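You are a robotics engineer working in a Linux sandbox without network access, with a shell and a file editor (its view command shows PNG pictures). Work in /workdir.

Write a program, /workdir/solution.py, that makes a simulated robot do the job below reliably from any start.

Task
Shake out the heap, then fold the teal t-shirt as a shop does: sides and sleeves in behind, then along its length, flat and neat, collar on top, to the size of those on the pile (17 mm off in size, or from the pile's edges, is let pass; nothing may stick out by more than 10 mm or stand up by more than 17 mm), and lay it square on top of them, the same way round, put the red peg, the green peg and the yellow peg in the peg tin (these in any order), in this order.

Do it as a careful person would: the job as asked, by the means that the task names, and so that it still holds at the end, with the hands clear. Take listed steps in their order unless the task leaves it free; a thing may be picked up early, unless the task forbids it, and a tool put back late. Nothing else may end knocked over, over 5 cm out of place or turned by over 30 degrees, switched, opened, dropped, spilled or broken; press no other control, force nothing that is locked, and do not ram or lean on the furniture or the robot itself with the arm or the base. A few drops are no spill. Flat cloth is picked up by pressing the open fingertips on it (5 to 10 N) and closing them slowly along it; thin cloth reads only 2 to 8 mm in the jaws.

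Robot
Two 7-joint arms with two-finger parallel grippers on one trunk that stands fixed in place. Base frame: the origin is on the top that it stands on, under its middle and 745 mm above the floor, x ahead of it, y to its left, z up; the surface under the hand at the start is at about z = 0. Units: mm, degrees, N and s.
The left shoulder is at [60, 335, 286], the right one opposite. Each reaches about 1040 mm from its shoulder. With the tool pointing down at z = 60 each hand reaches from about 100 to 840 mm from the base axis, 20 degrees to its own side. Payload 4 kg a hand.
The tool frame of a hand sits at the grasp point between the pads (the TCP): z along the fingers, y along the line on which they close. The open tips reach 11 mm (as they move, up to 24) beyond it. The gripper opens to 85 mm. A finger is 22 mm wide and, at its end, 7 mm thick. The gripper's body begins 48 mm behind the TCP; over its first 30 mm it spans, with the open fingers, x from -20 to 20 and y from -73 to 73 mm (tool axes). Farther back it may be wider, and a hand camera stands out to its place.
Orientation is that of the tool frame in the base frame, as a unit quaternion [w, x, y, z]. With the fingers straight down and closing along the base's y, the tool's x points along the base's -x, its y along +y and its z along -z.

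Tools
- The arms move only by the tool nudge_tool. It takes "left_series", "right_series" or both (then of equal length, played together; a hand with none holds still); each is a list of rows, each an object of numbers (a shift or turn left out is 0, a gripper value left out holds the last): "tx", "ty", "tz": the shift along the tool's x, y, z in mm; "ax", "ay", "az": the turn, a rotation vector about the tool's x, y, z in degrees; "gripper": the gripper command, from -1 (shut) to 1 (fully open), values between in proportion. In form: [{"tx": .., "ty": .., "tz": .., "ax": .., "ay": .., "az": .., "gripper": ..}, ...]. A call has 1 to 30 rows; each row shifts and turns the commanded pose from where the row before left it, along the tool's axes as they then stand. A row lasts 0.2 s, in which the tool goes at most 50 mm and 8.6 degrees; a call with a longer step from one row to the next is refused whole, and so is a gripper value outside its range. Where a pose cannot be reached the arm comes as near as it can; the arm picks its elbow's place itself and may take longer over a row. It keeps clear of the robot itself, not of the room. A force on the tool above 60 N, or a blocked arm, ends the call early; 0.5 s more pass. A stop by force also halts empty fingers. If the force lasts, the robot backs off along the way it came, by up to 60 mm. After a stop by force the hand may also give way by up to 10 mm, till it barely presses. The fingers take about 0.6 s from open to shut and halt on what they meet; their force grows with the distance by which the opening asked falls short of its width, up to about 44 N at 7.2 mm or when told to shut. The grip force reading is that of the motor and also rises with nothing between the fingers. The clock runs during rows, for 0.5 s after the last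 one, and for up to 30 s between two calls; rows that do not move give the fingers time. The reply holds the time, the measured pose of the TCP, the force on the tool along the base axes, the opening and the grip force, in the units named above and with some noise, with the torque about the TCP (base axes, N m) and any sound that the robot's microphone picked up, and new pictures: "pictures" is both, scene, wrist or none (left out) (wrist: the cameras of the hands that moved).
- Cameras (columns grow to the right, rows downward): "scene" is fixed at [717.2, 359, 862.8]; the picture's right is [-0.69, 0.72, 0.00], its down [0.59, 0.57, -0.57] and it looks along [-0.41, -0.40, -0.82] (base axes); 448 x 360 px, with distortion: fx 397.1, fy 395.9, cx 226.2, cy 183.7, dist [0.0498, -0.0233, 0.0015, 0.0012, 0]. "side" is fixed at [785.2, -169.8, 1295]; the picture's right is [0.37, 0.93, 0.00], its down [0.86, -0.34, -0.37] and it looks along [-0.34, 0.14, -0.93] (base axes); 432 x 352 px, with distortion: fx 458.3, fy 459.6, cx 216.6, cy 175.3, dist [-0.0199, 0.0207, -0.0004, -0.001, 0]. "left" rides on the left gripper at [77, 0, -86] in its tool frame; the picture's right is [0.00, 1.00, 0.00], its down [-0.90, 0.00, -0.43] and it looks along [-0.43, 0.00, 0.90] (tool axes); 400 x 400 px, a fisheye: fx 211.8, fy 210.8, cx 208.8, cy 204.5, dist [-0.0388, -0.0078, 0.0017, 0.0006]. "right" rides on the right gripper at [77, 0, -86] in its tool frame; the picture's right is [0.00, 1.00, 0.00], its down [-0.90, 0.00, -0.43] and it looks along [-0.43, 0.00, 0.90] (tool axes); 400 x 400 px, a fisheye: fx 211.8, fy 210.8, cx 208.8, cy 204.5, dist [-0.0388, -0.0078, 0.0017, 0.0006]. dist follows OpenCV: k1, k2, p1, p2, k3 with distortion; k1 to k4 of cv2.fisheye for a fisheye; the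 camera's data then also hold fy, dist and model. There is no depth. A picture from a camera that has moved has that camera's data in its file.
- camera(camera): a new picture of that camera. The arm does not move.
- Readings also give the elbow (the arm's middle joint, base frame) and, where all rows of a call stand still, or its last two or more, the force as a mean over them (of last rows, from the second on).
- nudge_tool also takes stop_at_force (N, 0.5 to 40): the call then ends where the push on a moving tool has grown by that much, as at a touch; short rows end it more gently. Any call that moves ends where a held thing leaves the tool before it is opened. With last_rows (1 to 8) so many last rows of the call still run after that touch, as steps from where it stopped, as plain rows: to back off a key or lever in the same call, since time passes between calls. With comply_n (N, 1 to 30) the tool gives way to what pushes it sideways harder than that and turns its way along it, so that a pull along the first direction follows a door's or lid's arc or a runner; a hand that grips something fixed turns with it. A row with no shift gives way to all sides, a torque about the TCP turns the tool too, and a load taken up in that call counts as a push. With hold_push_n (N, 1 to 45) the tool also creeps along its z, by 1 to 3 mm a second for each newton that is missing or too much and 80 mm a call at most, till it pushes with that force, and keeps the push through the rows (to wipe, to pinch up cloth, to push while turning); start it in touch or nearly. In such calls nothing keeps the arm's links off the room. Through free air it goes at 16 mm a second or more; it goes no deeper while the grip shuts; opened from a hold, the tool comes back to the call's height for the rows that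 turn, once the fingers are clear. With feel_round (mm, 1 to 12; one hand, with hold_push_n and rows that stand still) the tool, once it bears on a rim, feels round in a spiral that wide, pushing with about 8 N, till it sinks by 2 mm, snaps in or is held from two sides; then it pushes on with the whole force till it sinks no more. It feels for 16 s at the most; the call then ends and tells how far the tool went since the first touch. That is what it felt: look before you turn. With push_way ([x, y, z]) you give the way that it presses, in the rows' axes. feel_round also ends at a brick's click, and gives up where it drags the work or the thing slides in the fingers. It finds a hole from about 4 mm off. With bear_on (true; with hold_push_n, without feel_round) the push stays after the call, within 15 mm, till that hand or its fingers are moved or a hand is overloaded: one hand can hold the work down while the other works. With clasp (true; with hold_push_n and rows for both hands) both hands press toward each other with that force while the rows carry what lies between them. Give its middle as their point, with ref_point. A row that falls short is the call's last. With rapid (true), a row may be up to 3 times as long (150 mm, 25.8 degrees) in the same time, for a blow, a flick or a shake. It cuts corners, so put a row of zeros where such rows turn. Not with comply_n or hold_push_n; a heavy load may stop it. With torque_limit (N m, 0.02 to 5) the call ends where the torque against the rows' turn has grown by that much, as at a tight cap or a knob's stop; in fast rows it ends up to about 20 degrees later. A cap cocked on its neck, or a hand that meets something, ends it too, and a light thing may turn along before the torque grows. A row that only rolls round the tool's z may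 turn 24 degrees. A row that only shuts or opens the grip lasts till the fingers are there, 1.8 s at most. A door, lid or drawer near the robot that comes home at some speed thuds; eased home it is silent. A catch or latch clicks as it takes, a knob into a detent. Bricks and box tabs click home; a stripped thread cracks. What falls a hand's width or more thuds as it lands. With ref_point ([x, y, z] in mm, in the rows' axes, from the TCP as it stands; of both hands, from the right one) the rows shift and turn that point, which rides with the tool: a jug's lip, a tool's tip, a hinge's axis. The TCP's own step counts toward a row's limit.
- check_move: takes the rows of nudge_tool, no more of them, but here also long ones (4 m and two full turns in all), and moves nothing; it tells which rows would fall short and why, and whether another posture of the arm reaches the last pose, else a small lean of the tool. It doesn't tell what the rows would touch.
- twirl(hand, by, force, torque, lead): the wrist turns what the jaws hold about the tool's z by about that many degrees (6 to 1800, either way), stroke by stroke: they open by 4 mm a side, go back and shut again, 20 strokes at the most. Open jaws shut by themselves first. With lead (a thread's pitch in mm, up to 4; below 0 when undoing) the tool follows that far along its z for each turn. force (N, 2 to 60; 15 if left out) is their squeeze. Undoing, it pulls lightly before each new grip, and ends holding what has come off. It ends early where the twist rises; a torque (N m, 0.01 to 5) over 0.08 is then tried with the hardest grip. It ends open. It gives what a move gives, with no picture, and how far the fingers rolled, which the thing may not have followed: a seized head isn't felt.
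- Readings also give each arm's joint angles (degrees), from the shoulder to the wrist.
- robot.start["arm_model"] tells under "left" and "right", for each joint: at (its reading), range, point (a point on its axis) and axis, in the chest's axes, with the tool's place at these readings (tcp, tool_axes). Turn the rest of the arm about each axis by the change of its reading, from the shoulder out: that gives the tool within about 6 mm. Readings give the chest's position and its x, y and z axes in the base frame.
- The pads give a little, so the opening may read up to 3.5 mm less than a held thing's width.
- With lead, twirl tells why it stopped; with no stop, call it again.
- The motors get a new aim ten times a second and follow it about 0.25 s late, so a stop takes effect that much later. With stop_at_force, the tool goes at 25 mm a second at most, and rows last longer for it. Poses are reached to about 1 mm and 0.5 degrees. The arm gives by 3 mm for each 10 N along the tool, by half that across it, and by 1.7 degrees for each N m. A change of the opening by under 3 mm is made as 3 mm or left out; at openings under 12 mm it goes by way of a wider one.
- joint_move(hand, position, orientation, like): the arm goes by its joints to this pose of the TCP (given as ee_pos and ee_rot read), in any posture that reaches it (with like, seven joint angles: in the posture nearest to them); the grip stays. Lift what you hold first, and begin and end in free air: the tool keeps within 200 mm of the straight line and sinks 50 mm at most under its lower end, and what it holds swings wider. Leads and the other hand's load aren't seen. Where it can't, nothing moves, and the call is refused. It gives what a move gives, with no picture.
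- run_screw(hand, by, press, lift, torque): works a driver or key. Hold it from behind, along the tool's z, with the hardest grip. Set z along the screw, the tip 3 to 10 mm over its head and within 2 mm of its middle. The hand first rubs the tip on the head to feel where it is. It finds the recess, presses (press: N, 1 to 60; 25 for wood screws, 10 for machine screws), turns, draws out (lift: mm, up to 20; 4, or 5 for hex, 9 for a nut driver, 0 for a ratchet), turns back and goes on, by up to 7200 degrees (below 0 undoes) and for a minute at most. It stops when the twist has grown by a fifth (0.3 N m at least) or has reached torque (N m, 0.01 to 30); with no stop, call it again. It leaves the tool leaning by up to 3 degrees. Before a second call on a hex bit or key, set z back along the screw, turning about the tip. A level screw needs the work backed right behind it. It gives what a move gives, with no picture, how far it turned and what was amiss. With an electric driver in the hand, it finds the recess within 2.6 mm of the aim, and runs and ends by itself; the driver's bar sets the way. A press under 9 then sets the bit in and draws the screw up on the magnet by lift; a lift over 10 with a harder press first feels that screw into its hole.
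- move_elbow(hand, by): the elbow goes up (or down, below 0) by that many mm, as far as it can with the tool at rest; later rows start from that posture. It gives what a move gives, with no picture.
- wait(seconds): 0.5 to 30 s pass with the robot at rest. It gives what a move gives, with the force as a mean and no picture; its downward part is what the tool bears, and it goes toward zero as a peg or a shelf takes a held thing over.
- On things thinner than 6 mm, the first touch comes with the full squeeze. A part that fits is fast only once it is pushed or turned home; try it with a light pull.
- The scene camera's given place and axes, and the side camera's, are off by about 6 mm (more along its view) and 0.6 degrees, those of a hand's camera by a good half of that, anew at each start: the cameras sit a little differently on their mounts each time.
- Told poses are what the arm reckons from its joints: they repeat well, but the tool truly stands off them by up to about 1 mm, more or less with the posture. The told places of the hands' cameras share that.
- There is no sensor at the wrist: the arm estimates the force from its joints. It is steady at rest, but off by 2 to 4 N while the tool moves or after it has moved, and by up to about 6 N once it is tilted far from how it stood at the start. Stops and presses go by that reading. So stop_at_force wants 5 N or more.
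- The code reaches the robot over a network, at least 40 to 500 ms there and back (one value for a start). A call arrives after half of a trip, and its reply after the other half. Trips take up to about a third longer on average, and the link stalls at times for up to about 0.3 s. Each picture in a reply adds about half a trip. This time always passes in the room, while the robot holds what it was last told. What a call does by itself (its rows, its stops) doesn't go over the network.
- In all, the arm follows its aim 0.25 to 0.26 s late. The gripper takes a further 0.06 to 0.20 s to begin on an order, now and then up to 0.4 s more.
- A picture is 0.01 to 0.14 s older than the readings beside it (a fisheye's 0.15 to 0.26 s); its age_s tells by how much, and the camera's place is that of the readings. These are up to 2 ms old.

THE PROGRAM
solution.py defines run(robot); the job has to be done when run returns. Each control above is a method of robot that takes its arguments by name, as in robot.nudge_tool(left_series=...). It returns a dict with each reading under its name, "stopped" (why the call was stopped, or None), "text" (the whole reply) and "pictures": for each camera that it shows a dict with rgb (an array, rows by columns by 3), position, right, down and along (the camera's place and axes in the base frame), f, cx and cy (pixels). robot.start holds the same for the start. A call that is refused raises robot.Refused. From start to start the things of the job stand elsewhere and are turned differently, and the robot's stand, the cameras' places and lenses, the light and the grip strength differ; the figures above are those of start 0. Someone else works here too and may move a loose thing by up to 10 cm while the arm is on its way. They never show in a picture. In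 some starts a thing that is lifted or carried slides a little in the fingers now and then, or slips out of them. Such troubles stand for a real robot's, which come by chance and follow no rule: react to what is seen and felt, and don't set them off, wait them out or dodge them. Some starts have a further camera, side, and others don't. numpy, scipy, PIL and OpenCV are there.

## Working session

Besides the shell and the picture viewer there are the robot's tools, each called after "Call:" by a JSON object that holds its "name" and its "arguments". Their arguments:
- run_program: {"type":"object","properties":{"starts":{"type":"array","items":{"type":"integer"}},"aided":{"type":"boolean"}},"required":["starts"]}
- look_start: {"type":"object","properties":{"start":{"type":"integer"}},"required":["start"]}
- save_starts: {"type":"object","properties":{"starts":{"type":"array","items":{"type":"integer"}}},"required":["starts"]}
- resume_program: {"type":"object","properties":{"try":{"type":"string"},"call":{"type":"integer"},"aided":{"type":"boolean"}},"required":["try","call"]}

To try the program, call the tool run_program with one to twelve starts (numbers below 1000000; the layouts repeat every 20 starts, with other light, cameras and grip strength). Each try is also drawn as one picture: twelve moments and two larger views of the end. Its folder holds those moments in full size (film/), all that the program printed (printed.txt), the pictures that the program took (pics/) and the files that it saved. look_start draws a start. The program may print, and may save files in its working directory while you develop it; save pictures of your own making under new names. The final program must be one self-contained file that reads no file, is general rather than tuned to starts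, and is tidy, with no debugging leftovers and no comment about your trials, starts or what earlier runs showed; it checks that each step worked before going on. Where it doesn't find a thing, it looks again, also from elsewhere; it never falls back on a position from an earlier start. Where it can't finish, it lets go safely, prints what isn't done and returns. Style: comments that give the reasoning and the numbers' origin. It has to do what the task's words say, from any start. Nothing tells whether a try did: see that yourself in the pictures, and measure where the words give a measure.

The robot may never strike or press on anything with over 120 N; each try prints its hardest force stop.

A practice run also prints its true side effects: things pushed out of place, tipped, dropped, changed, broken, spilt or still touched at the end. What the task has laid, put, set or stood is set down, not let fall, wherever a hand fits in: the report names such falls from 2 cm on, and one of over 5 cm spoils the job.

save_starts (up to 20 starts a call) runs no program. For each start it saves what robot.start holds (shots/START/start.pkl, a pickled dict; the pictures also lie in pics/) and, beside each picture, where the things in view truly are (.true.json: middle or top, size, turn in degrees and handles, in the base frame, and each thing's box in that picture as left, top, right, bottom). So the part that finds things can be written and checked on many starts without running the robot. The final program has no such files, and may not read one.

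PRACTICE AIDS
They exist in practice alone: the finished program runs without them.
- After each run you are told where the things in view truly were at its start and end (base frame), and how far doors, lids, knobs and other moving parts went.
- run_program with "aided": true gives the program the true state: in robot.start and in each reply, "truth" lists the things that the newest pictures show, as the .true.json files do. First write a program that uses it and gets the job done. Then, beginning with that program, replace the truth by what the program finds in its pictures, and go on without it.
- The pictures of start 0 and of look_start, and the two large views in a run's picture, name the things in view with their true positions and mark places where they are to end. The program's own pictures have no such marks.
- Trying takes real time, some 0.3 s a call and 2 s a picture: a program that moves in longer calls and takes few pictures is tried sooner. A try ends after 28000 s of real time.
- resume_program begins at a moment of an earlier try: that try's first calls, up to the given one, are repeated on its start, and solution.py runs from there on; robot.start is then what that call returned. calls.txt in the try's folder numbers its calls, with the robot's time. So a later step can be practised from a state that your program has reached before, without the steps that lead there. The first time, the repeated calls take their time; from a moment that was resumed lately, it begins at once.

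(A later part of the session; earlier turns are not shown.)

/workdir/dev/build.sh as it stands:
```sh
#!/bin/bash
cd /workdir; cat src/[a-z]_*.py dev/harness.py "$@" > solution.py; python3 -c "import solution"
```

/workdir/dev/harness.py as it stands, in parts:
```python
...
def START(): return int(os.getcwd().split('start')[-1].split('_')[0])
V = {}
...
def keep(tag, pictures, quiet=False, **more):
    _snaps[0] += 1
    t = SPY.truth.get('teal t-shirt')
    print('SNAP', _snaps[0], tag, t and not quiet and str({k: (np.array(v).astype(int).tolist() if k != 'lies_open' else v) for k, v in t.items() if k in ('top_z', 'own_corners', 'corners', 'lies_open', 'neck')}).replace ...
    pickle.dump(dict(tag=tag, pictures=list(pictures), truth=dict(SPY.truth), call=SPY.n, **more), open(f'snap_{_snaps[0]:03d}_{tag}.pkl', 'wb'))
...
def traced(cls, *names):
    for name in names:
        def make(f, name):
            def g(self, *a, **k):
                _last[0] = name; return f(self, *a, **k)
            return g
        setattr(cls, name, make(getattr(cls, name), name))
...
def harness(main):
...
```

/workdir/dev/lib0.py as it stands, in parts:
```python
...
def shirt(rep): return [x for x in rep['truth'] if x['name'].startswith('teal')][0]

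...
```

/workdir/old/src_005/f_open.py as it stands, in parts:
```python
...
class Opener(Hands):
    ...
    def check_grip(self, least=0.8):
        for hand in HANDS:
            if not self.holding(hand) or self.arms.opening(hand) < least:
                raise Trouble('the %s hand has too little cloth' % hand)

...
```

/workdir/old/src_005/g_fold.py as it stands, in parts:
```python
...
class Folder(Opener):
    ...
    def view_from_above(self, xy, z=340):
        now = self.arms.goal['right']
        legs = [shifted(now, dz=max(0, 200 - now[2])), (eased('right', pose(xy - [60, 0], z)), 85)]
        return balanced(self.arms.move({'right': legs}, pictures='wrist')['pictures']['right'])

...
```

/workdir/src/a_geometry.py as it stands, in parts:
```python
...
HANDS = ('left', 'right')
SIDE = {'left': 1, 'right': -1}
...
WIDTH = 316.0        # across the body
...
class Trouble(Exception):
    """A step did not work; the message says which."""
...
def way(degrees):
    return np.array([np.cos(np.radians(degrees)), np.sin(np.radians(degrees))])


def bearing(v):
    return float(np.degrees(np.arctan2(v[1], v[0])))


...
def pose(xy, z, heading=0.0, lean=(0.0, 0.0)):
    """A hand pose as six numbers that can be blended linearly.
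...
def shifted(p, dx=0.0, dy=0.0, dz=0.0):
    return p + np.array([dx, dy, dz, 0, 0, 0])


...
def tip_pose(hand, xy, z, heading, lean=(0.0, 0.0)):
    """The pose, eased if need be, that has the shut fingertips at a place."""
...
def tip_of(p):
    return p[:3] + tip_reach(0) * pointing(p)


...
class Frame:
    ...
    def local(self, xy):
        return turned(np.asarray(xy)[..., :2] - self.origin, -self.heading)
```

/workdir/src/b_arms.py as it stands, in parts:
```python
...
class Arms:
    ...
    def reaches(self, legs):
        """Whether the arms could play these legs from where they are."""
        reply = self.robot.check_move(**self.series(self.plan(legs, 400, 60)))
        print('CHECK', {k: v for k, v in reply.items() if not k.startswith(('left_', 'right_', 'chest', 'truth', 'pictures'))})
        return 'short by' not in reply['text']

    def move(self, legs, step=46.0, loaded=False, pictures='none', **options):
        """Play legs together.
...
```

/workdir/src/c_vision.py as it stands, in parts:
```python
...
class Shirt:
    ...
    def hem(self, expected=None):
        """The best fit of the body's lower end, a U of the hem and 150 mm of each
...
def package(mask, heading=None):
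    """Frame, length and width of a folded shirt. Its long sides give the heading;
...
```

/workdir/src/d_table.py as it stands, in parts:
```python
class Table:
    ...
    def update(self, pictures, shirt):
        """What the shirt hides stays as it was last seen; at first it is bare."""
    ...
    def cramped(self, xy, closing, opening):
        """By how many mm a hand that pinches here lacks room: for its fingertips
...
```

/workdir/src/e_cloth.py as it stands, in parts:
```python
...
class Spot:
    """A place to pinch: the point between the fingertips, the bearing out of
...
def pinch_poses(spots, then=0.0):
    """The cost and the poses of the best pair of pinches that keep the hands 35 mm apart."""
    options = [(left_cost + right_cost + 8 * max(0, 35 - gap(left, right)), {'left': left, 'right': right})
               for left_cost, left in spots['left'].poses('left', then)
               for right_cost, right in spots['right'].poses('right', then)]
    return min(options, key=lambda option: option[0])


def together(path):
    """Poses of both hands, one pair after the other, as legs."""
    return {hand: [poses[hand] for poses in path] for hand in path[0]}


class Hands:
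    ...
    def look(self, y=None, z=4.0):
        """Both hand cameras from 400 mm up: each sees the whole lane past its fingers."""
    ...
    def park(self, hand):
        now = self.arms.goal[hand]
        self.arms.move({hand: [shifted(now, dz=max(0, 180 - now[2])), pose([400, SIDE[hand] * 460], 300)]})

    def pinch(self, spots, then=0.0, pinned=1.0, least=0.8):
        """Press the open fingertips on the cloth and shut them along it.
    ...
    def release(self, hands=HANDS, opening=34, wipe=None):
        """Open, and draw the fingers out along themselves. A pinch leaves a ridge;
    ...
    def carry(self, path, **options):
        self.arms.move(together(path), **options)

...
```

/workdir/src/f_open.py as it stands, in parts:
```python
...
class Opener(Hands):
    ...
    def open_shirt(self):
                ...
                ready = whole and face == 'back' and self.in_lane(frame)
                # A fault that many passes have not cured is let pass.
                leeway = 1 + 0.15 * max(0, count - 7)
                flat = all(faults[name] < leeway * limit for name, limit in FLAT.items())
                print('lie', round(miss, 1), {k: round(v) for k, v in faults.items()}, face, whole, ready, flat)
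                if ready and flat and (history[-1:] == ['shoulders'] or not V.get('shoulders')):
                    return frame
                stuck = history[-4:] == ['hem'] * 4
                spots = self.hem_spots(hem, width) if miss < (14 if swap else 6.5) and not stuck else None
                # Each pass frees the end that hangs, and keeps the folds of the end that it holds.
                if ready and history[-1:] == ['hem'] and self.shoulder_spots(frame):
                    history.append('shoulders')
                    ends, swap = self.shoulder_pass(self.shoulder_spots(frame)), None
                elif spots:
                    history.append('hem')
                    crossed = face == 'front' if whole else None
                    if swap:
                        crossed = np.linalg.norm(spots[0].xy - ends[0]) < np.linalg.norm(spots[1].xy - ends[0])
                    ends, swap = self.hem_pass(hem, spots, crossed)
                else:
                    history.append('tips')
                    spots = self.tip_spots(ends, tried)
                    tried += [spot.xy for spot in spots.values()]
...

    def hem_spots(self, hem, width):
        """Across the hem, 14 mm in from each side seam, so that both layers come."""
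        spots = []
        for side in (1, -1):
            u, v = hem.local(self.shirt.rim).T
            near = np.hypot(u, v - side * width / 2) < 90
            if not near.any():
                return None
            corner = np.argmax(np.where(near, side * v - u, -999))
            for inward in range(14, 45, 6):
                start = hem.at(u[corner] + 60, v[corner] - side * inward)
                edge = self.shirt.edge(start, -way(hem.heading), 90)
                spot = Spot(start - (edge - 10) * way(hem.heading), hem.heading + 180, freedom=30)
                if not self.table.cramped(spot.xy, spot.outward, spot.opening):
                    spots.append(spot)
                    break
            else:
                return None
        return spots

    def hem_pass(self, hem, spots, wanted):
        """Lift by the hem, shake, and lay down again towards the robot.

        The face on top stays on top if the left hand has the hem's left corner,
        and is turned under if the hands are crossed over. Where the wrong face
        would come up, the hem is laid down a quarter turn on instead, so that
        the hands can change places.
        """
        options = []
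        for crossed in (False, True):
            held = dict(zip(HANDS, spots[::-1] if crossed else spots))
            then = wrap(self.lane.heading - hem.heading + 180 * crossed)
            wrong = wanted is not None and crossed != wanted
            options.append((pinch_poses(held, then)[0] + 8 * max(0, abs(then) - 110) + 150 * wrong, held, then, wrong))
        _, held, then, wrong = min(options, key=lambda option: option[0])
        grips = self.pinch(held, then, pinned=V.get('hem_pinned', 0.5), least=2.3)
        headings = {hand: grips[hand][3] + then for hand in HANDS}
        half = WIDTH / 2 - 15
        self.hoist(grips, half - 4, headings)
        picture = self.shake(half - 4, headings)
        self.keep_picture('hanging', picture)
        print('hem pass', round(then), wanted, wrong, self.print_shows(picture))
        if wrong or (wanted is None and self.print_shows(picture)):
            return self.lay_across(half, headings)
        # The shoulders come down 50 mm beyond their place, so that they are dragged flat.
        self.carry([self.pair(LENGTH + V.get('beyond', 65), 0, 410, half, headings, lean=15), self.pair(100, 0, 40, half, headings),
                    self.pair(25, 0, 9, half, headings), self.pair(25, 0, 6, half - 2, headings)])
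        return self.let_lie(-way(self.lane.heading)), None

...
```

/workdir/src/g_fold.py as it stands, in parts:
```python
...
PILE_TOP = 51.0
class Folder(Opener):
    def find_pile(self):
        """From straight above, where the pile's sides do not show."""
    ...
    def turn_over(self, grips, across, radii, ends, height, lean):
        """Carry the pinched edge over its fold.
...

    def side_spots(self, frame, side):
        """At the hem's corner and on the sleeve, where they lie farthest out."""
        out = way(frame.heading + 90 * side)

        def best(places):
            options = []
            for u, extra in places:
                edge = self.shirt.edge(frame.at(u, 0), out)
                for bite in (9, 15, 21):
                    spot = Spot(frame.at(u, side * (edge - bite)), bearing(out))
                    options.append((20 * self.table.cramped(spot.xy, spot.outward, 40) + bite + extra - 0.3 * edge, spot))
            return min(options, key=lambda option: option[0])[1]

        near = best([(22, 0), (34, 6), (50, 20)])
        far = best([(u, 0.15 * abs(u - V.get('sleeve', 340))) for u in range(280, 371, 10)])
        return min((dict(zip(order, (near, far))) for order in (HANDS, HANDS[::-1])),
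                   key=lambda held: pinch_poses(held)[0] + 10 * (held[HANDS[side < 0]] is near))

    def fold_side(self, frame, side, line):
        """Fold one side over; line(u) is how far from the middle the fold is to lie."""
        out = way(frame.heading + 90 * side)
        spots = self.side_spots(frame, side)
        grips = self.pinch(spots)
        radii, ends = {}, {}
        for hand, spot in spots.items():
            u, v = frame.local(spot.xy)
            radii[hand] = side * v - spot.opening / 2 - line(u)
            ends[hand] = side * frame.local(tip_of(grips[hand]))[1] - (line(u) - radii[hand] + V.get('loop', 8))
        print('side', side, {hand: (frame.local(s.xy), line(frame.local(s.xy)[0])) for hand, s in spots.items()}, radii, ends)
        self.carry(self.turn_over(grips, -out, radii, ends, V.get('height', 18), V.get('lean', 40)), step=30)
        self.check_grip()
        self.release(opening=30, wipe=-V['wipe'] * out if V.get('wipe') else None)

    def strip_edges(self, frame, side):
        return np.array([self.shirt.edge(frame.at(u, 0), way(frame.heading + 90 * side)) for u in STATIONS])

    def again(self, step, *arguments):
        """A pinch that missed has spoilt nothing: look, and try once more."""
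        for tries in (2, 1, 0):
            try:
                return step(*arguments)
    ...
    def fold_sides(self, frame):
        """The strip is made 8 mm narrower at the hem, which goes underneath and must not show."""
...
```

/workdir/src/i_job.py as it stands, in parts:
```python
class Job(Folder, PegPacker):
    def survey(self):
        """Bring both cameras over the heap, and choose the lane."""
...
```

```bash
cd /workdir; cat src/h_pegs.py; cat dev/e5.py; cat dev/fake.py; cat /tmp/fk1.py; cat dev/rows.py dev/fin.py dev/lg.sh
```

```text
# --------------------------------------------------------------------- pegs

PEG_LENGTH = 90.0
TIN = (125.0, 90.0)      # outside; its walls are 3 mm thick
TIN_FLOOR, TIN_RIM = 13.0, 44.0
CARRY = 60.0             # height of the fingertips with a peg: just over the rim, so that a slip falls little


def peg_cells(picture, name, z):
    """Cells of a peg's colour, and the cells of which that can be told: in view, and
    away from the shirts and the tray, whose edges can look alike."""
    rgb, valid = flatten(picture, z)
    large = morph(coloured(rgb, 'teal') | coloured(rgb, 'pink') | coloured(rgb, 'orange'), cv2.MORPH_OPEN, 10)
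    valid &= ~morph(large & valid, cv2.MORPH_DILATE, 12)
    return coloured(rgb, name) & valid, valid


def find_peg(picture, name, z=14.0):
    """The peg's frame, or None: the best place for a bar of its colour with none
    of that colour round it, which tells it from the red carpet too."""
    mask, valid = peg_cells(picture, name, z)
    offsets = np.stack(np.meshgrid(*[np.arange(-70, 71, CELL)] * 2, indexing='ij'), -1)
    options = []
    for heading in np.arange(0, 180, 7.5):
        u, v = abs(np.moveaxis(turned(offsets, -heading), -1, 0))
        bar, flanks, ends = ((part / part.sum()).astype(np.float32) for part in (
            (u < 40) & (v < 4.5), (u < 40) & (abs(v - 16) < 3), (abs(u - 61) < 6) & (v < 6)))
        score = (cv2.filter2D(mask.astype(np.float32), -1, bar)
                 - cv2.filter2D((mask | ~valid).astype(np.float32), -1, 1.3 * flanks + 0.4 * ends))
        options.append((score.max(), heading, MAP.reshape(-1, 2)[score.argmax()]))
    score, heading, middle = max(options, key=lambda option: option[0])
    if score < 0.35:
        return None
    u, v = Frame(middle, heading).local(MAP[mask]).T
    own = (abs(u) < 56) & (abs(v) < 11)
    slope, offset = np.polyfit(u[own], v[own], 1)
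    along = (u[own].min() + u[own].max()) / 2 if np.ptp(u[own]) < PEG_LENGTH + 10 else 0.0
    return Frame(Frame(middle, heading).at(along, offset + slope * along), heading + np.degrees(np.arctan(slope)))


def find_tin(picture, slack):
    """The tin's frame, u along it, or None. Seen aslant, its side adds to its
    outline, for which slack (mm) allows."""
    rgb, valid = flatten(picture, TIN_RIM)
    blue = morph(coloured(rgb, 'blue') & valid, cv2.MORPH_OPEN, 2)
    labels, count = ndimage.label(morph(blue, cv2.MORPH_CLOSE, 14))
    for label in range(1, count + 1):
        box = cv2.boxPoints(cv2.minAreaRect(MAP[labels == label].astype(np.float32)))
        long, short = sorted((box[1] - box[0], box[2] - box[1]), key=np.linalg.norm, reverse=True)
        excess = np.linalg.norm([long, short], axis=1) + CELL - TIN
        if (excess > -12).all() and (excess < slack).all():
            return Frame(box.mean(0), wrap(bearing(long), 180))
    return None


class PegPacker(Hands):
    """Puts the pegs in the tin with the right hand, on whose side they lie."""

    def search(self, find, near=None):
        """Look where a thing was last seen, then all over the table; what is
        found from high up is looked at again from 240 mm straight above it."""
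        if near is not None:
            found = find(self.view_from_above(near, 155))
            if found and np.linalg.norm(found.origin - near) < 40:
                return found
        for xy in ((580, -380), (580, -60), (330, -480), (330, -120), (470, 200)):
            found = find(self.view_from_above(np.array(xy, float), 320))
            if found:
                found = find(self.view_from_above(found.origin, 155))
            if found:
                return found
        return None

    def locate_tin(self):
        self.tin = self.search(lambda picture: find_tin(picture, 40), self.tin and self.tin.origin)
        if self.tin is None:
            raise Trouble('the peg tin was not found')

    def in_tin(self, peg):
        """Both ends within the walls; a peg that leans on the rim has one beyond them."""
        ends = self.tin.local(peg.at(np.array([-1, 1]) * (PEG_LENGTH / 2 - 3), 0))
        return (abs(ends) < np.array(TIN) / 2 - 2).all()

    def pegs_outside(self):
        self.locate_tin()
        self.pegs = {name: find_peg(self.picture, name, TIN_FLOOR + 8) for name in PEGS}
        self.packed = {name: peg for name, peg in self.pegs.items() if peg and self.in_tin(peg)}
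        return [name for name in PEGS if name not in self.packed]

    def pack_pegs(self):
        self.tin = None
        self.park('left')
        for attempt in range(12):
            outside = self.pegs_outside()
            if not outside:
                return
            name = outside[attempt % len(outside)]
            try:
                self.pick_peg(name)
                self.put_peg(name)
            except Trouble as trouble:
                print(trouble)
                self.set_down()
        raise Trouble('not in the tin: the %s peg' % ', the '.join(self.pegs_outside()))

    def has_peg(self):
        """A peg is 15 mm thick, and the pads give by up to 3.5 mm."""
        return 6 < self.arms.opening('right') < 20

    def pick_peg(self, name):
        arms = self.arms
        peg = self.search(lambda picture: find_peg(picture, name), self.pegs[name] and self.pegs[name].origin)
        if peg is None:
            raise Trouble('the %s peg was not found' % name)
        print('peg', name, peg.origin, peg.heading)
        heading = wrap(peg.heading, 180, middle=self.tin.heading)
        # 30 mm leaves 7 mm a side for the camera's error, and fits between a peg and its neighbours.
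        p = Spot(peg.origin, heading + 90, 30, floor=0).poses('right', facing=heading)[0][1]
        arms.move({'right': [(shifted(p, dz=CARRY + 20), 30), shifted(p, dz=30)]})
        p = arms.touch_down('right', p[2] - 1)
        beside = self.beside_board(peg, tip_of(p)[2])
        if beside is not None:
            # One finger stands on the board and the peg lies below it: draw the peg away first.
            p = shifted(p, *(9 * beside), 2.5)
            arms.move({'right': [(shifted(p, *(-9 * beside)), None), (p, 22, 4)]})
            p = arms.touch_down('right', tip_reach(22) - 1)
        p = shifted(p, dz=2.5)
        arms.move({'right': [p, (p, 0), (p, 0, 2)]})
        if self.has_peg():
            arms.move({'right': [shifted(p, dz=CARRY - tip_of(p)[2])]}, step=20)
        if not self.has_peg():
            raise Trouble('the %s peg is not in the fingers' % name)

    def beside_board(self, peg, floor):
        """If the fingers stopped on the 9 mm board though the peg has bare wood
        on one side: the way to that side."""
        rgb, _ = flatten(self.picture, 5)
        wood = [sample(wooden(rgb), peg.at(np.arange(-10, 11, 4.0), side * 13)).mean() for side in (1, -1)]
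        if floor > 5 and max(wood) > 0.7:
            return way(peg.heading + (90 if wood[0] > wood[1] else -90))
        return None

    def put_peg(self, name):
        arms = self.arms
        # With the camera over the tin: it may have been moved, and the peg may have slid.
        grip = arms.goal['right']
        lean = grip[4:] @ way(grip[3])
        heading = wrap(self.tin.heading, 180, middle=grip[3])
        p = tip_pose('right', self.tin.origin - 77 * way(heading), CARRY, heading, lean * way(heading))
        picture = balanced(arms.move({'right': [p]}, step=30, pictures='wrist')['pictures']['right'])
        self.keep_picture('carry', picture)
        tin = find_tin(picture, 14)
        if tin is None or not self.has_peg():
            raise Trouble('the tin has moved, or the peg has slipped')
        print('tin', self.tin.origin, self.tin.heading, tin.origin, tin.heading)
        self.tin = tin
        u, v = Frame(tip_of(p)[:2], heading).local(MAP[peg_cells(picture, name, CARRY + 6)[0]]).T
        end = u[(abs(v) < 10) & (u < 75)]
        slid = np.clip(end.max() - PEG_LENGTH / 2, -20, 20) if len(end) else 0.0
        # The walls leave 18 mm to either side of the middle for a peg and the opening fingers.
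        taken = [tin.local(peg.origin)[1] for peg in self.packed.values()]
        slot = max((18, -18, 0), key=lambda v: min([abs(v - other) for other in taken], default=0))
        print('slid', slid, 'slot', slot, taken)
        heading = wrap(tin.heading, 180, middle=heading)
        p = tip_pose('right', tin.at(0, slot) - slid * way(heading), CARRY, heading, lean * way(heading))
        arms.move({'right': [p, shifted(p, dz=TIN_RIM + 6 - CARRY)]}, step=30)
        p = arms.touch_down('right', p[2] - CARRY + TIN_FLOOR + 1)
        self.let_peg_go(p)

    def let_peg_go(self, p):
        p = shifted(p, dz=1.5)
        self.arms.insist({'right': [(p, 24), (p, 24, 2), (shifted(p, dz=70), 24, 3)]})

    def set_down(self):
        """After a mishap: a peg still held goes back on whatever is beneath it."""
        try:
            p = self.arms.touch_down('right', tip_reach(0)) if self.has_peg() else self.arms.goal['right']
            self.let_peg_go(p)
        except Trouble as trouble:
            print(trouble)

def dry(J):
    A = J.arms; L = J.lane
    def chk(name, legs):
        r = SPY.check_move(**A.series(A.plan(legs, 400, 60))); print('DRY', name, {k: v for k, v in r.items() if k != 'truth'} if name == 'swap-90 90 -90' else r['text'][:330].replace('\n', ' | '))
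    half = 143
    for hl, hr in ((90, -90), (-90, -90), (90, 90), (-90, 90)):
        H = {'left': hl + L.heading, 'right': hr + L.heading}
        top = J.pair(HOIST, 0, HIGH, half, H, lean=15)
        for turn in (-90, 90):
            side, path = J.across(half, H, turn); chk(f'swap{turn} {hl} {hr}', together([top] + path))
        chk(f'hemlay {hl} {hr}', together([top, J.pair(LENGTH + 65, 0, 410, half, H, lean=15), J.pair(100, 0, 40, half, H), J.pair(25, 0, 6, half, H), J.pair(-20, 0, 6, half, H), J.pair(-20, 0, 76, half, H)]))
    H = dict.fromkeys(HANDS, L.heading); first = max(-80, 185 - L.origin[0])
    for h, hang in ((235, 340), (125, 365), (100, 420)):
        chk(f'away {h}', together([J.pair(HOIST, 0, HIGH, h, H, lean=15), J.pair(first, 0, hang + 25, h, H, lean=15), J.pair(first + 190, 0, hang - 100, h, H, lean=8), J.pair(385, 0, 7, h, H)]))
    for side in (1, -1):
        out = way(L.heading + 90 * side)
        near, far = Spot(L.at(22, side * 149), bearing(out)), Spot(L.at(340, side * 200), bearing(out))
        for order in (HANDS, HANDS[::-1]):
            held = dict(zip(order, (near, far))); c, g = pinch_poses(held)
            R = dict(zip(order, (38, 88)))
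            for lean in (10, 40):
                p = J.turn_over(g, -out, R, {h: 2 * R[h] for h in R}, 15, lean)
                chk(f'side{side} near={order[0]} cost{c:.0f} lean{lean}', together([{h: shifted(q, dz=130) for h, q in g.items()}, g] + p + [{h: shifted(q, *(-40 * out), 60) for h, q in p[-1].items()}]))
    held = {h: Spot(L.at(400, SIDE[h] * 72), L.heading, 46) for h in HANDS}; c, g = pinch_poses(held); out = way(L.heading)
    pull = max(0, 240 - L.at(-40, 0)[0]); drawn = {h: tip_pose(h, tip_of(p)[:2] + pull * out, 8, p[3], p[4:]) for h, p in g.items()}
    p = J.turn_over(drawn, -out, dict.fromkeys(HANDS, 215), dict.fromkeys(HANDS, 440), 14, 10)
    chk(f'length {c:.0f} {pull:.0f} gap{gap(*g.values()):.0f} {[q[3] for q in g.values()]}', together([{h: shifted(q, dz=130) for h, q in g.items()}, g, drawn] + p + [{h: shifted(q, *(-45 * out), dz) for h, q in p[-1].items()} for dz in (0, 70)]))
    F = Frame(L.at(pull + 50, 0), L.heading); held = {h: Spot(F.at(96, SIDE[h] * 70), L.heading, 56) for h in HANDS}; c, g = pinch_poses(held, J.pile.heading - F.heading)
    lift, lay = J.transfer_path(F, 225, g, 190); out = way(J.pile.heading)
    chk(f'transfer {c:.0f} gap{min(gap(*q.values()) for q in lift + lay):.0f} {[q[3] for q in g.values()]}', together([{h: shifted(q, dz=130) for h, q in g.items()}, g] + lift + lay + [{h: shifted(q, *(40 * out), dz) for h, q in lay[-1].items()} for dz in (0, 70)]))
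def main(robot):
    print('wall', time.time())
    J = Job(robot); J.survey(); J.find_pile(); J.look()
    try: dry(J)
    except Exception: traceback.print_exc(file=sys.stdout)
    view = J.view_from_above
    def v(xy, z):
        p = view(xy, z); keep('pegview', [p], quiet=True); return p
    J.view_from_above = v
    J.pack_pegs(); J.park('right')
    print('wall', time.time())
run = harness(main)
"""kinematic stand-in, only to catch crashes: poses follow the rows, pictures are replayed"""
import pickle, json, numpy as np, os, sys
from scipy.spatial.transform import Rotation as R
class Fake:
    class Refused(Exception): pass
    def __init__(s, S, pics=None):
        s.start = pickle.load(open(f'/workdir/shots/{S}/start.pkl', 'rb')); s.pics = pics or s.start['pictures']
        s.start['truth'] = json.load(open(f'/workdir/shots/{S}/pics/000_scene.true.json'))['things']
        s.st = dict(s.start)
    def out(s):
        s.st['pictures'] = s.pics() if callable(s.pics) else s.pics; s.st['text'] = ''; return dict(s.st)
    def camera(s, camera): return {'pictures': s.out()['pictures']}
    def check_move(s, **kw): json.dumps(kw); return {'text': 'fine'}
    def wait(s, seconds): s.st['clock'] += seconds; return s.out()
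    def joint_move(s, hand, position, orientation, like=None):
        s.st[hand + '_ee_pos'] = position; s.st[hand + '_ee_rot'] = orientation; return s.out()
    def nudge_tool(s, rapid=False, **kw):
        n = 0
        for h in ('left', 'right'):
            rows = kw.get(h + '_series')
            if not rows: continue
            assert len(rows) <= 30 and n in (0, len(rows)); n = len(rows); json.dumps(rows)
            p = np.array(s.st[h + '_ee_pos']); w, x, y, z = s.st[h + '_ee_rot']; r = R.from_quat([x, y, z, w])
            for row in rows:
                t = np.array([row.get(k, 0) for k in ('tx', 'ty', 'tz')]); a = np.array([row.get(k, 0) for k in ('ax', 'ay', 'az')])
                assert np.linalg.norm(t) <= (150 if rapid else 50) and np.linalg.norm(a) <= (25.8 if rapid else 8.6), row
                p = p + r.apply(t); r = r * R.from_rotvec(a, degrees=True)
                if 'gripper' in row: s.st[h + '_gripper_width'] = max(float(os.environ.get('GRIP', 3.5)), (row['gripper'] + 1) * 42.5)
            x, y, z, w = r.as_quat(); s.st[h + '_ee_pos'] = p.tolist(); s.st[h + '_ee_rot'] = [w, x, y, z]
        s.st['clock'] += n * .2 + .5
        return s.out()
if __name__ == '__main__':
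    S = int(sys.argv[1]); os.makedirs(f'/tmp/fk/x_start{S}', exist_ok=True); os.chdir(f'/tmp/fk/x_start{S}')
    sys.path.insert(0, '/workdir'); import solution
    solution.run(Fake(S % 20))
import sys,os,pickle,glob
sys.path[:0]=['/workdir','/workdir/dev']
from fake import Fake
import solution as S
start=int(sys.argv[1]); seq=sys.argv[2].split(',')
os.makedirs(f'/tmp/fk/x_start{start}',exist_ok=True); os.chdir(f'/tmp/fk/x_start{start}')
L=lambda n: pickle.load(open(glob.glob(f'/workdir/runs/004_start{n.split(":")[0]}/snap_0{n.split(":")[1]}*')[0],'rb'))['pictures']
F=Fake(start); it=iter(seq); cur=[None]; nt=F.nudge_tool
def nudge(**kw):
    if kw.get('pictures')=='wrist':
        n=next(it,seq[-1]); p=L(n); F.pics=dict(F.start['pictures'],left=p[0],right=p[-1])
    return nt(**kw)
F.nudge_tool=nudge
S.run(F)
"""one row of top views a start: rows.py run starts width [tags]"""
import sys
sys.path[:0]=['/workdir/dev']
from lays import *
run,starts,w=sys.argv[1],sys.argv[2].split(','),int(sys.argv[3]); tags=sys.argv[4].split(',') if len(sys.argv)>4 else None
rows=[]
for s in starts:
    ims=[]
    for f in load(f'/workdir/runs/{run}_start{s}/snap*.pkl'):
        tag=f.split('_')[-1][:-4]
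        if tag in('start','pile','oblique') or (tags and tag not in tags): continue
        d,sh,im,px=tile(f); ims.append(crop(im,d,f,str(d['truth'].get('teal t-shirt',{}).get('lies_open',''))))
    rows.append(ims)
n=min(max(map(len,rows)),1900//w); out=[]
for r in rows: out+=r+[np.zeros((300,330,3),np.uint8)]*(-len(r)%n)
cv2.imwrite('/workdir/view/a.png',grid(out,n,w,int(w*300/330)))
"""fin.py run starts tags: close-ups. ortho for top views, raw for oblique, scene crop with 'scene:tag'"""
import sys
sys.path[:0]=['/workdir/dev']
from lays import *
run,starts,tags=sys.argv[1],sys.argv[2].split(','),sys.argv[3].split(','); W=int(sys.argv[4]) if len(sys.argv)>4 else 380
def bright(im):
    m=coloured(im[...,::-1].copy(),'teal'); g=150/max(40,np.median(im[...,1][m])) if m.any() else 1
    return np.clip(im*g,0,255).astype(np.uint8)
ims=[]
for s in starts:
    for tag in tags:
        cam,_,tg=tag.rpartition(':')
        fs=load(f'/workdir/runs/{run}_start{s}/snap*_{tg}.pkl')
        if not fs: ims.append(np.zeros((W,W,3),np.uint8)); continue
        f=fs[-1]; d=pickle.load(open(f,'rb')); t=d['truth']['teal t-shirt']; c=np.mean(t['corners'],0)
        if cam:
            p=d['more'][cam]; u,v=project(p,c); r=p['f']*190/np.linalg.norm(c-p['position'])
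            im=cv2.warpAffine(p['rgb'][...,::-1],np.array([[W/2/r,0,W/2-u*W/2/r],[0,W/2/r,W/2-v*W/2/r]]),(W,W),flags=cv2.INTER_CUBIC)
        elif tg.startswith('oblique'):
            p=d['pictures'][0]; u,v=project(p,c); r=135
            im=cv2.warpAffine(p['rgb'][...,::-1],np.array([[W/2/r,0,W/2-u*W/2/r],[0,W/2/r,W/2-v*W/2/r]]),(W,W),flags=cv2.INTER_CUBIC)
        else:
            R=235 if tg in('foldside','hempass') else 160; z=68 if c[2]>40 else 10
            g=np.stack(np.meshgrid(np.linspace(-R,R,W)+c[0],np.linspace(-R,R,W)+c[1],indexing='ij'),-1)
            im=np.mean([flatten(balanced(p),z,g)[0] for p in d['pictures']],0).astype(np.uint8)[...,::-1].copy()
            px=lambda p:(int((p[1]-c[1]+R)/2/R*W),int((p[0]-c[0]+R)/2/R*W))
            if c[2]>40:
                k=d['truth']['folded pink t-shirt']; F=Frame(k['centre'][:2],k['yaw']-90)
                cv2.polylines(im,[np.array([px(p) for p in F.at(np.array([1,1,-1,-1])*114.5,np.array([1,-1,-1,1])*94.5)])],True,(255,255,255),1)
            for q,col in zip(t['own_corners']+[t['neck']],[(0,0,255)]*2+[(255,0,0)]*2+[(255,255,255)]): cv2.circle(im,px(q),3,col,-1)
            for q in t['corners']: cv2.drawMarker(im,px(q),(0,255,255),0,7)
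        im=bright(im); cv2.putText(im,f"{s} {tag} top{t['top_z']:.0f}",(3,15),0,0.5,(0,0,0),2); ims.append(im)
n=len(tags)*max(1,1900//W//len(tags))
cv2.imwrite('/workdir/view/a.png',grid(ims,n,W,W))
#!/bin/bash
# lg.sh run start [from to]
sed -n "${3:-1},${4:-9999}p" /workdir/runs/$1_start$2/log.txt | sed -E 's/^ +//; s/ [0-9]+\/([0-9]+)\.[0-9]/ \1/; s/ \|$//; s/\(the readings are from after the stop\)//; s/; the commanded pose is now the measured one//g' | cut -c1-${W:-250}
```

```bash
cd /workdir; grep DRY runs/006_start{0,7}/log.txt | cut -c1-330; grep -h lane runs/006_start*/log.txt runs/007_start*/log.txt runs/005_start*/log.txt | grep -v '#'
```

```text
runs/006_start0/log.txt:DRY swap-90 90 -90 {'stopped': None, 'text': 'every row is in reach', 'every row is in reach': '', 'pictures': {}}
runs/006_start0/log.txt:DRY swap90 90 -90 every row is in reach
runs/006_start0/log.txt:DRY hemlay 90 -90 every row is in reach
runs/006_start0/log.txt:DRY swap-90 -90 -90 every row is in reach
runs/006_start0/log.txt:DRY swap90 -90 -90 every row is in reach
runs/006_start0/log.txt:DRY hemlay -90 -90 every row is in reach
runs/006_start0/log.txt:DRY swap-90 90 90 every row is in reach
runs/006_start0/log.txt:DRY swap90 90 90 every row is in reach
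runs/006_start0/log.txt:DRY hemlay 90 90 every row is in reach
runs/006_start0/log.txt:DRY swap-90 -90 90 every row is in reach
runs/006_start0/log.txt:DRY swap90 -90 90 every row is in reach
runs/006_start0/log.txt:DRY hemlay -90 90 every row is in reach
runs/006_start0/log.txt:DRY away 235 every row is in reach
runs/006_start0/log.txt:DRY away 125 every row is in reach
runs/006_start0/log.txt:DRY away 100 every row is in reach
runs/006_start0/log.txt:DRY side1 near=left cost921 lean10 left hand would fall short: row 2 (row 2: the arm would meet the other arm; short by 123.0 mm and 7.0 degrees; another posture of the arm reaches the last pose) | right hand would fall short: row 2, 3, 4 (row 2: the arm would meet the other arm; short by 204.0 mm and 21.
runs/006_start0/log.txt:DRY side1 near=left cost921 lean40 left hand would fall short: row 2 (row 2: the arm would meet the other arm; short by 123.0 mm and 7.0 degrees; another posture of the arm reaches the last pose) | right hand would fall short: row 2, 3, 4 (row 2: the arm would meet the other arm; short by 204.0 mm and 21.
runs/006_start0/log.txt:DRY side1 near=right cost46 lean10 left hand would fall short: row 4 (row 4: the arm would meet the other arm; short by 12.0 mm and 1.0 degrees; another posture of the arm reaches the last pose) | right hand would fall short: row 2, 3, 4 (row 2: the arm would meet the other arm; short by 30.0 mm and 2.0 d
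runs/006_start0/log.txt:DRY side1 near=right cost46 lean40 left hand would fall short: row 4 (row 4: the arm would meet the other arm; short by 13.0 mm and 3.0 degrees; another posture of the arm reaches the last pose) | right hand would fall short: row 2, 3, 4 (row 2: the arm would meet the other arm; short by 30.0 mm and 2.0 d
runs/006_start0/log.txt:DRY side-1 near=left cost0 lean10 every row is in reach
runs/006_start0/log.txt:DRY side-1 near=left cost0 lean40 every row is in reach
runs/006_start0/log.txt:DRY side-1 near=right cost0 lean10 every row is in reach
runs/006_start0/log.txt:DRY side-1 near=right cost0 lean40 right hand would fall short: row 12 (row 12: joint 6 at its end (1 is at the shoulder); short by 20.0 mm and 0.0 degrees; no clear posture reaches the last pose from here; it does with the tool turned by [15.0, 0.0, 1.0] degrees about the base axes)
runs/006_start0/log.txt:DRY length 17 60 gap80 [90.0, -90.0] every row is in reach
runs/006_start0/log.txt:DRY transfer 45 gap76 [90.0, -90.0] every row is in reach
runs/006_start7/log.txt:DRY swap-90 90 -90 {'stopped': None, 'text': 'every row is in reach', 'every row is in reach': '', 'pictures': {}}
runs/006_start7/log.txt:DRY swap90 90 -90 every row is in reach
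runs/006_start7/log.txt:DRY hemlay 90 -90 every row is in reach
runs/006_start7/log.txt:DRY swap-90 -90 -90 every row is in reach
runs/006_start7/log.txt:DRY swap90 -90 -90 every row is in reach
runs/006_start7/log.txt:DRY hemlay -90 -90 every row is in reach
runs/006_start7/log.txt:DRY swap-90 90 90 every row is in reach
runs/006_start7/log.txt:DRY swap90 90 90 every row is in reach
runs/006_start7/log.txt:DRY hemlay 90 90 every row is in reach
runs/006_start7/log.txt:DRY swap-90 -90 90 every row is in reach
runs/006_start7/log.txt:DRY swap90 -90 90 every row is in reach
runs/006_start7/log.txt:DRY hemlay -90 90 every row is in reach
runs/006_start7/log.txt:DRY away 235 every row is in reach
runs/006_start7/log.txt:DRY away 125 every row is in reach
runs/006_start7/log.txt:DRY away 100 every row is in reach
runs/006_start7/log.txt:DRY side1 near=left cost851 lean10 left hand would fall short: row 2 (row 2: the arm would meet the other arm; short by 116.0 mm and 5.0 degrees; another posture of the arm reaches the last pose) | right hand would fall short: row 2, 3, 4 (row 2: the arm would meet the other arm; short by 211.0 mm and 21.
runs/006_start7/log.txt:DRY side1 near=left cost851 lean40 left hand would fall short: row 2, 12 (row 2: the arm would meet the other arm; short by 116.0 mm and 5.0 degrees; another posture of the arm reaches the last pose) | right hand would fall short: row 2, 3, 4 (row 2: the arm would meet the other arm; short by 211.0 mm and
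runs/006_start7/log.txt:DRY side1 near=right cost9 lean10 every row is in reach
runs/006_start7/log.txt:DRY side1 near=right cost9 lean40 every row is in reach
runs/006_start7/log.txt:DRY side-1 near=left cost0 lean10 every row is in reach
runs/006_start7/log.txt:DRY side-1 near=left cost0 lean40 every row is in reach
runs/006_start7/log.txt:DRY side-1 near=right cost0 lean10 every row is in reach
runs/006_start7/log.txt:DRY side-1 near=right cost0 lean40 right hand would fall short: row 12 (row 12: joint 6 at its end (1 is at the shoulder); short by 11.0 mm and 1.0 degrees; no clear posture reaches the last pose from here; it does with the tool turned by [15.0, 2.0, 0.0] degrees about the base axes)
runs/006_start7/log.txt:DRY length 45 10 gap80 [96.0, 96.0] every row is in reach
runs/006_start7/log.txt:DRY transfer 45 gap78 [96.0, -84.0] every row is in reach
lane [220. 237.] 0.0
lane [265. -57.] 0.0
lane [260. -21.] 6.0
lane [270. -78.] 3.0
lane [270. -21.] 0.0
lane [210. -63.] 3.0
lane [270. 210.] 6.0
lane [225. -54.] 0.0
lane [270.   0.] 0.0
lane [270.  27.] 0.0
lane [220. 240.] 0.0
lane [280.  -3.] 12.0
lane [265. -78.] 3.0
lane [265. -51.] 6.0
lane [275.  27.] 0.0
lane [265. -27.] 3.0
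lane [265.  42.] 3.0
lane [265.  -3.] 0.0
lane [255.  15.] 3.0
lane [275. 207.] 9.0
lane [225. -54.] 0.0
lane [225. -30.] 0.0
```

```bash
cd /workdir; python3 - <<'E'
import re
p='src/f_open.py'; s=open(p).read()
old=s[s.index("    def hem_spots(self, hem, width):"):s.index("    def hem_pass(")]
new='''    def corner_spot(self, hem, width, side):
        """Across the hem, 14 mm in from the side seam, so that both layers come."""
        u, v = hem.local(self.shirt.rim).T
        near = np.hypot(u, v - side * width / 2) < 90
        corner = np.argmax(np.where(near, side * v - u, -999))
        for inward in range(14, 45, 6) if near.any() else ():
            start = hem.at(u[corner] + 60, v[corner] - side * inward)
            edge = self.shirt.edge(start, -way(hem.heading), 90)
            spot = Spot(start - (edge - 10) * way(hem.heading), hem.heading + 180, freedom=30)
            if not self.table.cramped(spot.xy, spot.outward, spot.opening):
                return spot
        return None

'''
s=s.replace(old,new)
s=s.replace("""                spots = self.hem_spots(hem, width) if miss < (14 if swap else 6.5) and not stuck else None
""","""                spots = [self.corner_spot(hem, width, side) for side in (1, -1)]
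""").replace("                elif spots:\n","                elif all(spots) and miss < (14 if swap else 6.5) and not stuck:\n")
open(p,'w').write(s)
p='src/g_fold.py'; s=open(p).read()
old=s[s.index("    def side_spots("):s.index("    def strip_edges(")]
new='''    def side_spots(self, frame, side):
        """Ways to take a side, best first: at the hem's corner and on the sleeve,
        where they lie farthest out. Across the hem, a hand can lean to reach farther."""
        out = way(frame.heading + 90 * side)

        def best(places):
            options = []
            for u, extra in places:
                edge = self.shirt.edge(frame.at(u, 0), out)
                for bite in (9, 15, 21):
                    spot = Spot(frame.at(u, side * (edge - bite)), bearing(out))
                    options.append((20 * self.table.cramped(spot.xy, spot.outward, 40) + bite + extra - 0.3 * edge, spot))
            return min(options, key=lambda option: option[0])[1]

        far = best([(u, 0.15 * abs(u - V.get('sleeve', 340))) for u in range(280, 371, 10)])
        options = []
        for extra, near in ((0, best([(22, 0), (34, 6), (50, 20)])), (V.get('corner', 60), self.corner_spot(frame, WIDTH, side))):
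            for order in (HANDS, HANDS[::-1]) if near else ():
                spots = dict(zip(order, (near, far)))
                options.append((pinch_poses(spots)[0] + extra + 10 * (order[0] == HANDS[side < 0]), spots))
        return [spots for _, spots in sorted(options, key=lambda option: option[0])]

    def fold_side(self, frame, side, line):
        """Fold one side over; line(u) is how far from the middle the fold is to lie."""
        out = way(frame.heading + 90 * side)

        def path(grips):
            radii, ends = {}, {}
            for hand, spot in spots.items():
                u, v = frame.local(spot.xy)
                radii[hand] = side * v - max(11, spot.opening / 2 * way(spot.outward) @ out) - line(u)
                ends[hand] = side * frame.local(tip_of(grips[hand]))[1] - (line(u) - radii[hand] + V.get('loop', 8))
            print('side', side, {hand: (frame.local(s.xy), line(frame.local(s.xy)[0])) for hand, s in spots.items()}, radii, ends)
            return self.turn_over(grips, -out, radii, ends, V.get('height', 18), V.get('lean', 40))

        for spots in self.side_spots(frame, side):
            poses = pinch_poses(spots)[1]
            above = {hand: shifted(p, dz=130) for hand, p in poses.items()}
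            if self.arms.reaches(together([above, poses] + path(poses))):
                break
        else:
            raise Trouble('a side of the shirt is out of reach')
        self.carry(path(self.pinch(spots)), step=30)
        self.check_grip()
        self.release(opening=30, wipe=-V['wipe'] * out if V.get('wipe') else None)

'''
s=s.replace(old,new)
open(p,'w').write(s)
p='src/b_arms.py'; s=open(p).read()
s=s.replace("""        print('CHECK', {k: v for k, v in reply.items() if not k.startswith(('left_', 'right_', 'chest', 'truth', 'pictures'))})
""","""        print('CHECK', reply['text'][:200])
""")
open(p,'w').write(s)
E
cat > dev/e6.py <<'E'

traced(Job, 'tip_pass', 'hem_pass', 'shoulder_pass', 'abandon', 'fold_side', 'fold_length', 'transfer')
def profile(J, F, z, tag, far=200):
    A = J.arms
    h = F.heading + 90
    p = pose(F.at(0, far), z + 43, h, -70 * way(h))
    up = pose(F.at(0, far + 60), 260, h, -25 * way(h))
    try:
        A.move({'left': [shifted(A.goal['left'], dz=max(0, 200 - A.goal['left'][2])), (up, 85)]})
        if A.reaches({'left': [p]}):
            A.move({'left': [p, (p, 85, 2)]}, pictures='wrist')
            keep(tag, [A.read['pictures']['left']], F=(F.origin, F.heading))
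            A.move({'left': [up]})
    except Trouble as t: print(t)
def stereo(J, F, z, tag):
    ps = []
    for dv in (-55, 0, 55):
        J.view_from_above(F.at(0, dv), z); ps.append(J.arms.read['pictures']['right'])
    keep(tag, ps, F=(F.origin, F.heading))
def main(robot):
    S = START(); V.update(dict(limit=520, passes=9), **VARIANTS[S]); print(V)
    J = Job(robot); J.survey(); J.find_pile(); J.look()
    frame = J.open_shirt()
    J.fold_sides(frame)
    J.again(J.fold_length, frame.heading)
    J.look(z=15)
    J.park('left'); J.find_pile()
    F = package(J.shirt.mask, frame.heading)[0]
    stereo(J, F, 170, 'tablestereo'); J.look(z=15)
    J.again(J.transfer, frame.heading)
    J.park('left')
    stereo(J, J.pile, 220, 'pile')
    J.park('right')
    profile(J, J.pile, 85, 'profile')
    # patting: both shut hands come down on the pinch marks
    A = J.arms; P = J.pile
    at = lambda u, z: {h: tip_pose(h, P.at(u, SIDE[h] * 68), z, P.heading + 90 * SIDE[h], -SIDE[h] * 8 * way(P.heading + 90)) for h in HANDS}
    A.move({h: [(p, 0)] for h, p in at(90, 200).items()})
    if V.get('pat') == 'press':
        J.carry([at(90, 105)]); J.carry([at(90, PILE_TOP + 9)], step=15, loaded=True); J.carry([at(90, 105), at(-90, 105)]); J.carry([at(-90, PILE_TOP + 11)], step=15, loaded=True); J.carry([at(-90, 130)])
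    else:
        J.carry([at(20, 105)]); J.carry([at(20, PILE_TOP + 24), at(135, PILE_TOP + 16)], step=15, loaded=True); J.carry([at(135, 120), at(-20, 120)])
        J.carry([at(-20, PILE_TOP + 26), at(-120, PILE_TOP + 18)], step=15, loaded=True); J.carry([at(-120, 130)])
    J.park('left'); J.view_from_above(P.origin, 220); keep('patted', [A.read['pictures']['right']], F=(P.origin, P.heading))
    J.park('right'); profile(J, J.pile, 85, 'profile2')
A_ = dict(lean=40, height=18); B_ = dict(lean=10, height=13, wipe=40); C_ = dict(lean=35, height=16, wipe=40)
VARIANTS = {
 0: dict(A_, pat='press'), 1: dict(B_, shoulders=1, wide=44), 2: dict(C_, wipe2=0, lean2=35, pat='press'), 3: dict(A_, shoulders=1, wipe3=0, pat='press'),
 4: dict(B_, lean2=30), 5: dict(C_, shoulders=1, wide=44, wipe3=0), 6: dict(A_, corner=-30, wide=44, pat='press'),
 7: dict(B_, wipe2=0, pat='press'), 8: dict(C_, lean2=30), 9: dict(B_, corner=-30, wipe3=0, pat='press'),
 12: dict(C_, shoulders=1), 14: dict(A_, wipe2=0, wide=44)}
run = harness(main)
E
dev/build.sh dev/e6.py; for s in 0 4; do python3 /tmp/fk1.py $s 4:01,4:02,4:04,8:08,4:06,4:06; grep -v '#' /tmp/fk/x_start$s/log.txt | cut -c1-200 | tail -20; done; ls runs/005_start4 runs/005_start0 | head -60
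```

```text
real 3 
SNAP 9 foldside {'corners': [[416,123,11],[516,214,2],[411,336,7],[306,252,7]],'top_z': 117,'own_corners': [[417,287,1],[437,237,2],[420,127,1],[352,282,1]],'lies_open': 0.18,'neck': [409,213,56]}
edges [158. 157. 156. 156. 184. 181. 156.] [159. 157. 156. 158. 198. 188. 157.]
side 1 {'right': (array([ 22. , 135.7]), 71.37454314453201), 'left': (array([340., 167.]), 75.614543144532)} {'right': 44.31245957391663, 'left': 71.41788333567183} {'right': 100.62491914783325, 'left
CHECK fine
side 1 {'right': (array([ 22. , 135.7]), 71.37454314453201), 'left': (array([340., 167.]), 75.614543144532)} {'right': 44.31245957391663, 'left': 71.41788333567183} {'right': 82.62491914783327, 'left'
SNAP 10 foldside {'corners': [[416,123,11],[516,214,2],[411,336,7],[306,252,7]],'top_z': 117,'own_corners': [[417,287,1],[437,237,2],[420,127,1],[352,282,1]],'lies_open': 0.18,'neck': [409,213,56]}
edges [156. 157. 156. 154. 182. 180. 154.] [158. 155. 156. 157. 198. 186. 155.]
strip [426.7  71.4] 0.7982830062092319 423.9006359779226 332.56790052790575
length -37.2417786489041 {'left': 203.56631598573048, 'right': 193.59764573674522} {'left': 409.13263197146097, 'right': 389.19529147349044} 55.08955683623475
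SNAP 11 foldlength {'corners': [[416,123,11],[516,214,2],[411,336,7],[306,252,7]],'top_z': 117,'own_corners': [[417,287,1],[437,237,2],[420,127,1],[352,282,1]],'lies_open': 0.18,'neck': [409,213,56]}
pile [ 336.7 -300.8] -17.13433800843231 211.968383203004 173.1006807221844
SNAP 12 tablestereo {'corners': [[416,123,11],[516,214,2],[411,336,7],[306,252,7]],'top_z': 117,'own_corners': [[417,287,1],[437,237,2],[420,127,1],[352,282,1]],'lies_open': 0.18,'neck': [409,213,56]}
SNAP 13 foldlength {'corners': [[416,123,11],[516,214,2],[411,336,7],[306,252,7]],'top_z': 117,'own_corners': [[417,287,1],[437,237,2],[420,127,1],[352,282,1]],'lies_open': 0.18,'neck': [409,213,56]}
package [426.7  71.4] 0.7352209369987861 416.012396868313 323.672337135478
SNAP 14 pile {'corners': [[416,123,11],[516,214,2],[411,336,7],[306,252,7]],'top_z': 117,'own_corners': [[417,287,1],[437,237,2],[420,127,1],[352,282,1]],'lies_open': 0.18,'neck': [409,213,56]}
CHECK fine
SNAP 15 profile {'corners': [[416,123,11],[516,214,2],[411,336,7],[306,252,7]],'top_z': 117,'own_corners': [[417,287,1],[437,237,2],[420,127,1],[352,282,1]],'lies_open': 0.18,'neck': [409,213,56]}
SNAP 16 patted {'corners': [[416,123,11],[516,214,2],[411,336,7],[306,252,7]],'top_z': 117,'own_corners': [[417,287,1],[437,237,2],[420,127,1],[352,282,1]],'lies_open': 0.18,'neck': [409,213,56]}
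CHECK fine
SNAP 17 profile2 {'corners': [[416,123,11],[516,214,2],[411,336,7],[306,252,7]],'top_z': 117,'own_corners': [[417,287,1],[437,237,2],[420,127,1],[352,282,1]],'lies_open': 0.18,'neck': [409,213,56]}
real 3 
SNAP 9 foldside {'corners': [[528,-79,4],[558,-30,4],[409,138,8],[359,65,2]],'top_z': 111,'own_corners': [[536,25,1],[464,16,1],[408,119,1],[512,-56,1]],'lies_open': 0.21,'neck': [373,43,5]}
edges [158. 157. 156. 156. 184. 181. 156.] [159. 157. 156. 158. 198. 188. 157.]
side 1 {'right': (array([ 22. , 135.7]), 71.37454314453201), 'left': (array([340., 167.]), 75.614543144532)} {'right': 44.31245957391663, 'left': 71.41788333567183} {'right': 100.62491914783325, 'left
CHECK fine
side 1 {'right': (array([ 22. , 135.7]), 71.37454314453201), 'left': (array([340., 167.]), 75.614543144532)} {'right': 44.31245957391663, 'left': 71.41788333567183} {'right': 82.62491914783327, 'left'
SNAP 10 foldside {'corners': [[528,-79,4],[558,-30,4],[409,138,8],[359,65,2]],'top_z': 111,'own_corners': [[536,25,1],[464,16,1],[408,119,1],[512,-56,1]],'lies_open': 0.21,'neck': [373,43,5]}
edges [156. 157. 156. 154. 182. 180. 154.] [158. 155. 156. 157. 198. 186. 155.]
strip [426.7  71.4] 0.7982830062092319 423.9006359779226 332.56790052790575
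length -37.2417786489041 {'left': 203.56631598573048, 'right': 193.59764573674522} {'left': 409.13263197146097, 'right': 389.19529147349044} 55.08955683623475
SNAP 11 foldlength {'corners': [[528,-79,4],[558,-30,4],[409,138,8],[359,65,2]],'top_z': 111,'own_corners': [[536,25,1],[464,16,1],[408,119,1],[512,-56,1]],'lies_open': 0.21,'neck': [373,43,5]}
pile [ 336.7 -300.8] -17.13433800843231 211.968383203004 173.1006807221844
SNAP 12 tablestereo {'corners': [[528,-79,4],[558,-30,4],[409,138,8],[359,65,2]],'top_z': 111,'own_corners': [[536,25,1],[464,16,1],[408,119,1],[512,-56,1]],'lies_open': 0.21,'neck': [373,43,5]}
SNAP 13 foldlength {'corners': [[528,-79,4],[558,-30,4],[409,138,8],[359,65,2]],'top_z': 111,'own_corners': [[536,25,1],[464,16,1],[408,119,1],[512,-56,1]],'lies_open': 0.21,'neck': [373,43,5]}
package [426.7  71.4] 0.7352209369987861 416.012396868313 323.672337135478
SNAP 14 pile {'corners': [[528,-79,4],[558,-30,4],[409,138,8],[359,65,2]],'top_z': 111,'own_corners': [[536,25,1],[464,16,1],[408,119,1],[512,-56,1]],'lies_open': 0.21,'neck': [373,43,5]}
CHECK fine
SNAP 15 profile {'corners': [[528,-79,4],[558,-30,4],[409,138,8],[359,65,2]],'top_z': 111,'own_corners': [[536,25,1],[464,16,1],[408,119,1],[512,-56,1]],'lies_open': 0.21,'neck': [373,43,5]}
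SNAP 16 patted {'corners': [[528,-79,4],[558,-30,4],[409,138,8],[359,65,2]],'top_z': 111,'own_corners': [[536,25,1],[464,16,1],[408,119,1],[512,-56,1]],'lies_open': 0.21,'neck': [373,43,5]}
CHECK fine
SNAP 17 profile2 {'corners': [[528,-79,4],[558,-30,4],[409,138,8],[359,65,2]],'top_z': 111,'own_corners': [[536,25,1],[464,16,1],[408,119,1],[512,-56,1]],'lies_open': 0.21,'neck': [373,43,5]}
runs/005_start0:
calls.txt
film
film.png
log.txt
pics
printed.txt
snap_001_start.pkl
snap_002_abandon.pkl
snap_003_tippass.pkl
snap_004_abandon.pkl
snap_005_hempass.pkl
snap_006_hempass.pkl
snap_007_hempass.pkl
snap_008_foldside.pkl
solution.py

runs/005_start4:
calls.txt
film
film.png
log.txt
pics
printed.txt
snap_001_start.pkl
snap_002_tippass.pkl
snap_003_hempass.pkl
snap_004_hempass.pkl
snap_005_foldside.pkl
snap_006_foldside.pkl
snap_007_foldlength.pkl
snap_008_pile.pkl
snap_009_oblique.pkl
solution.py
```

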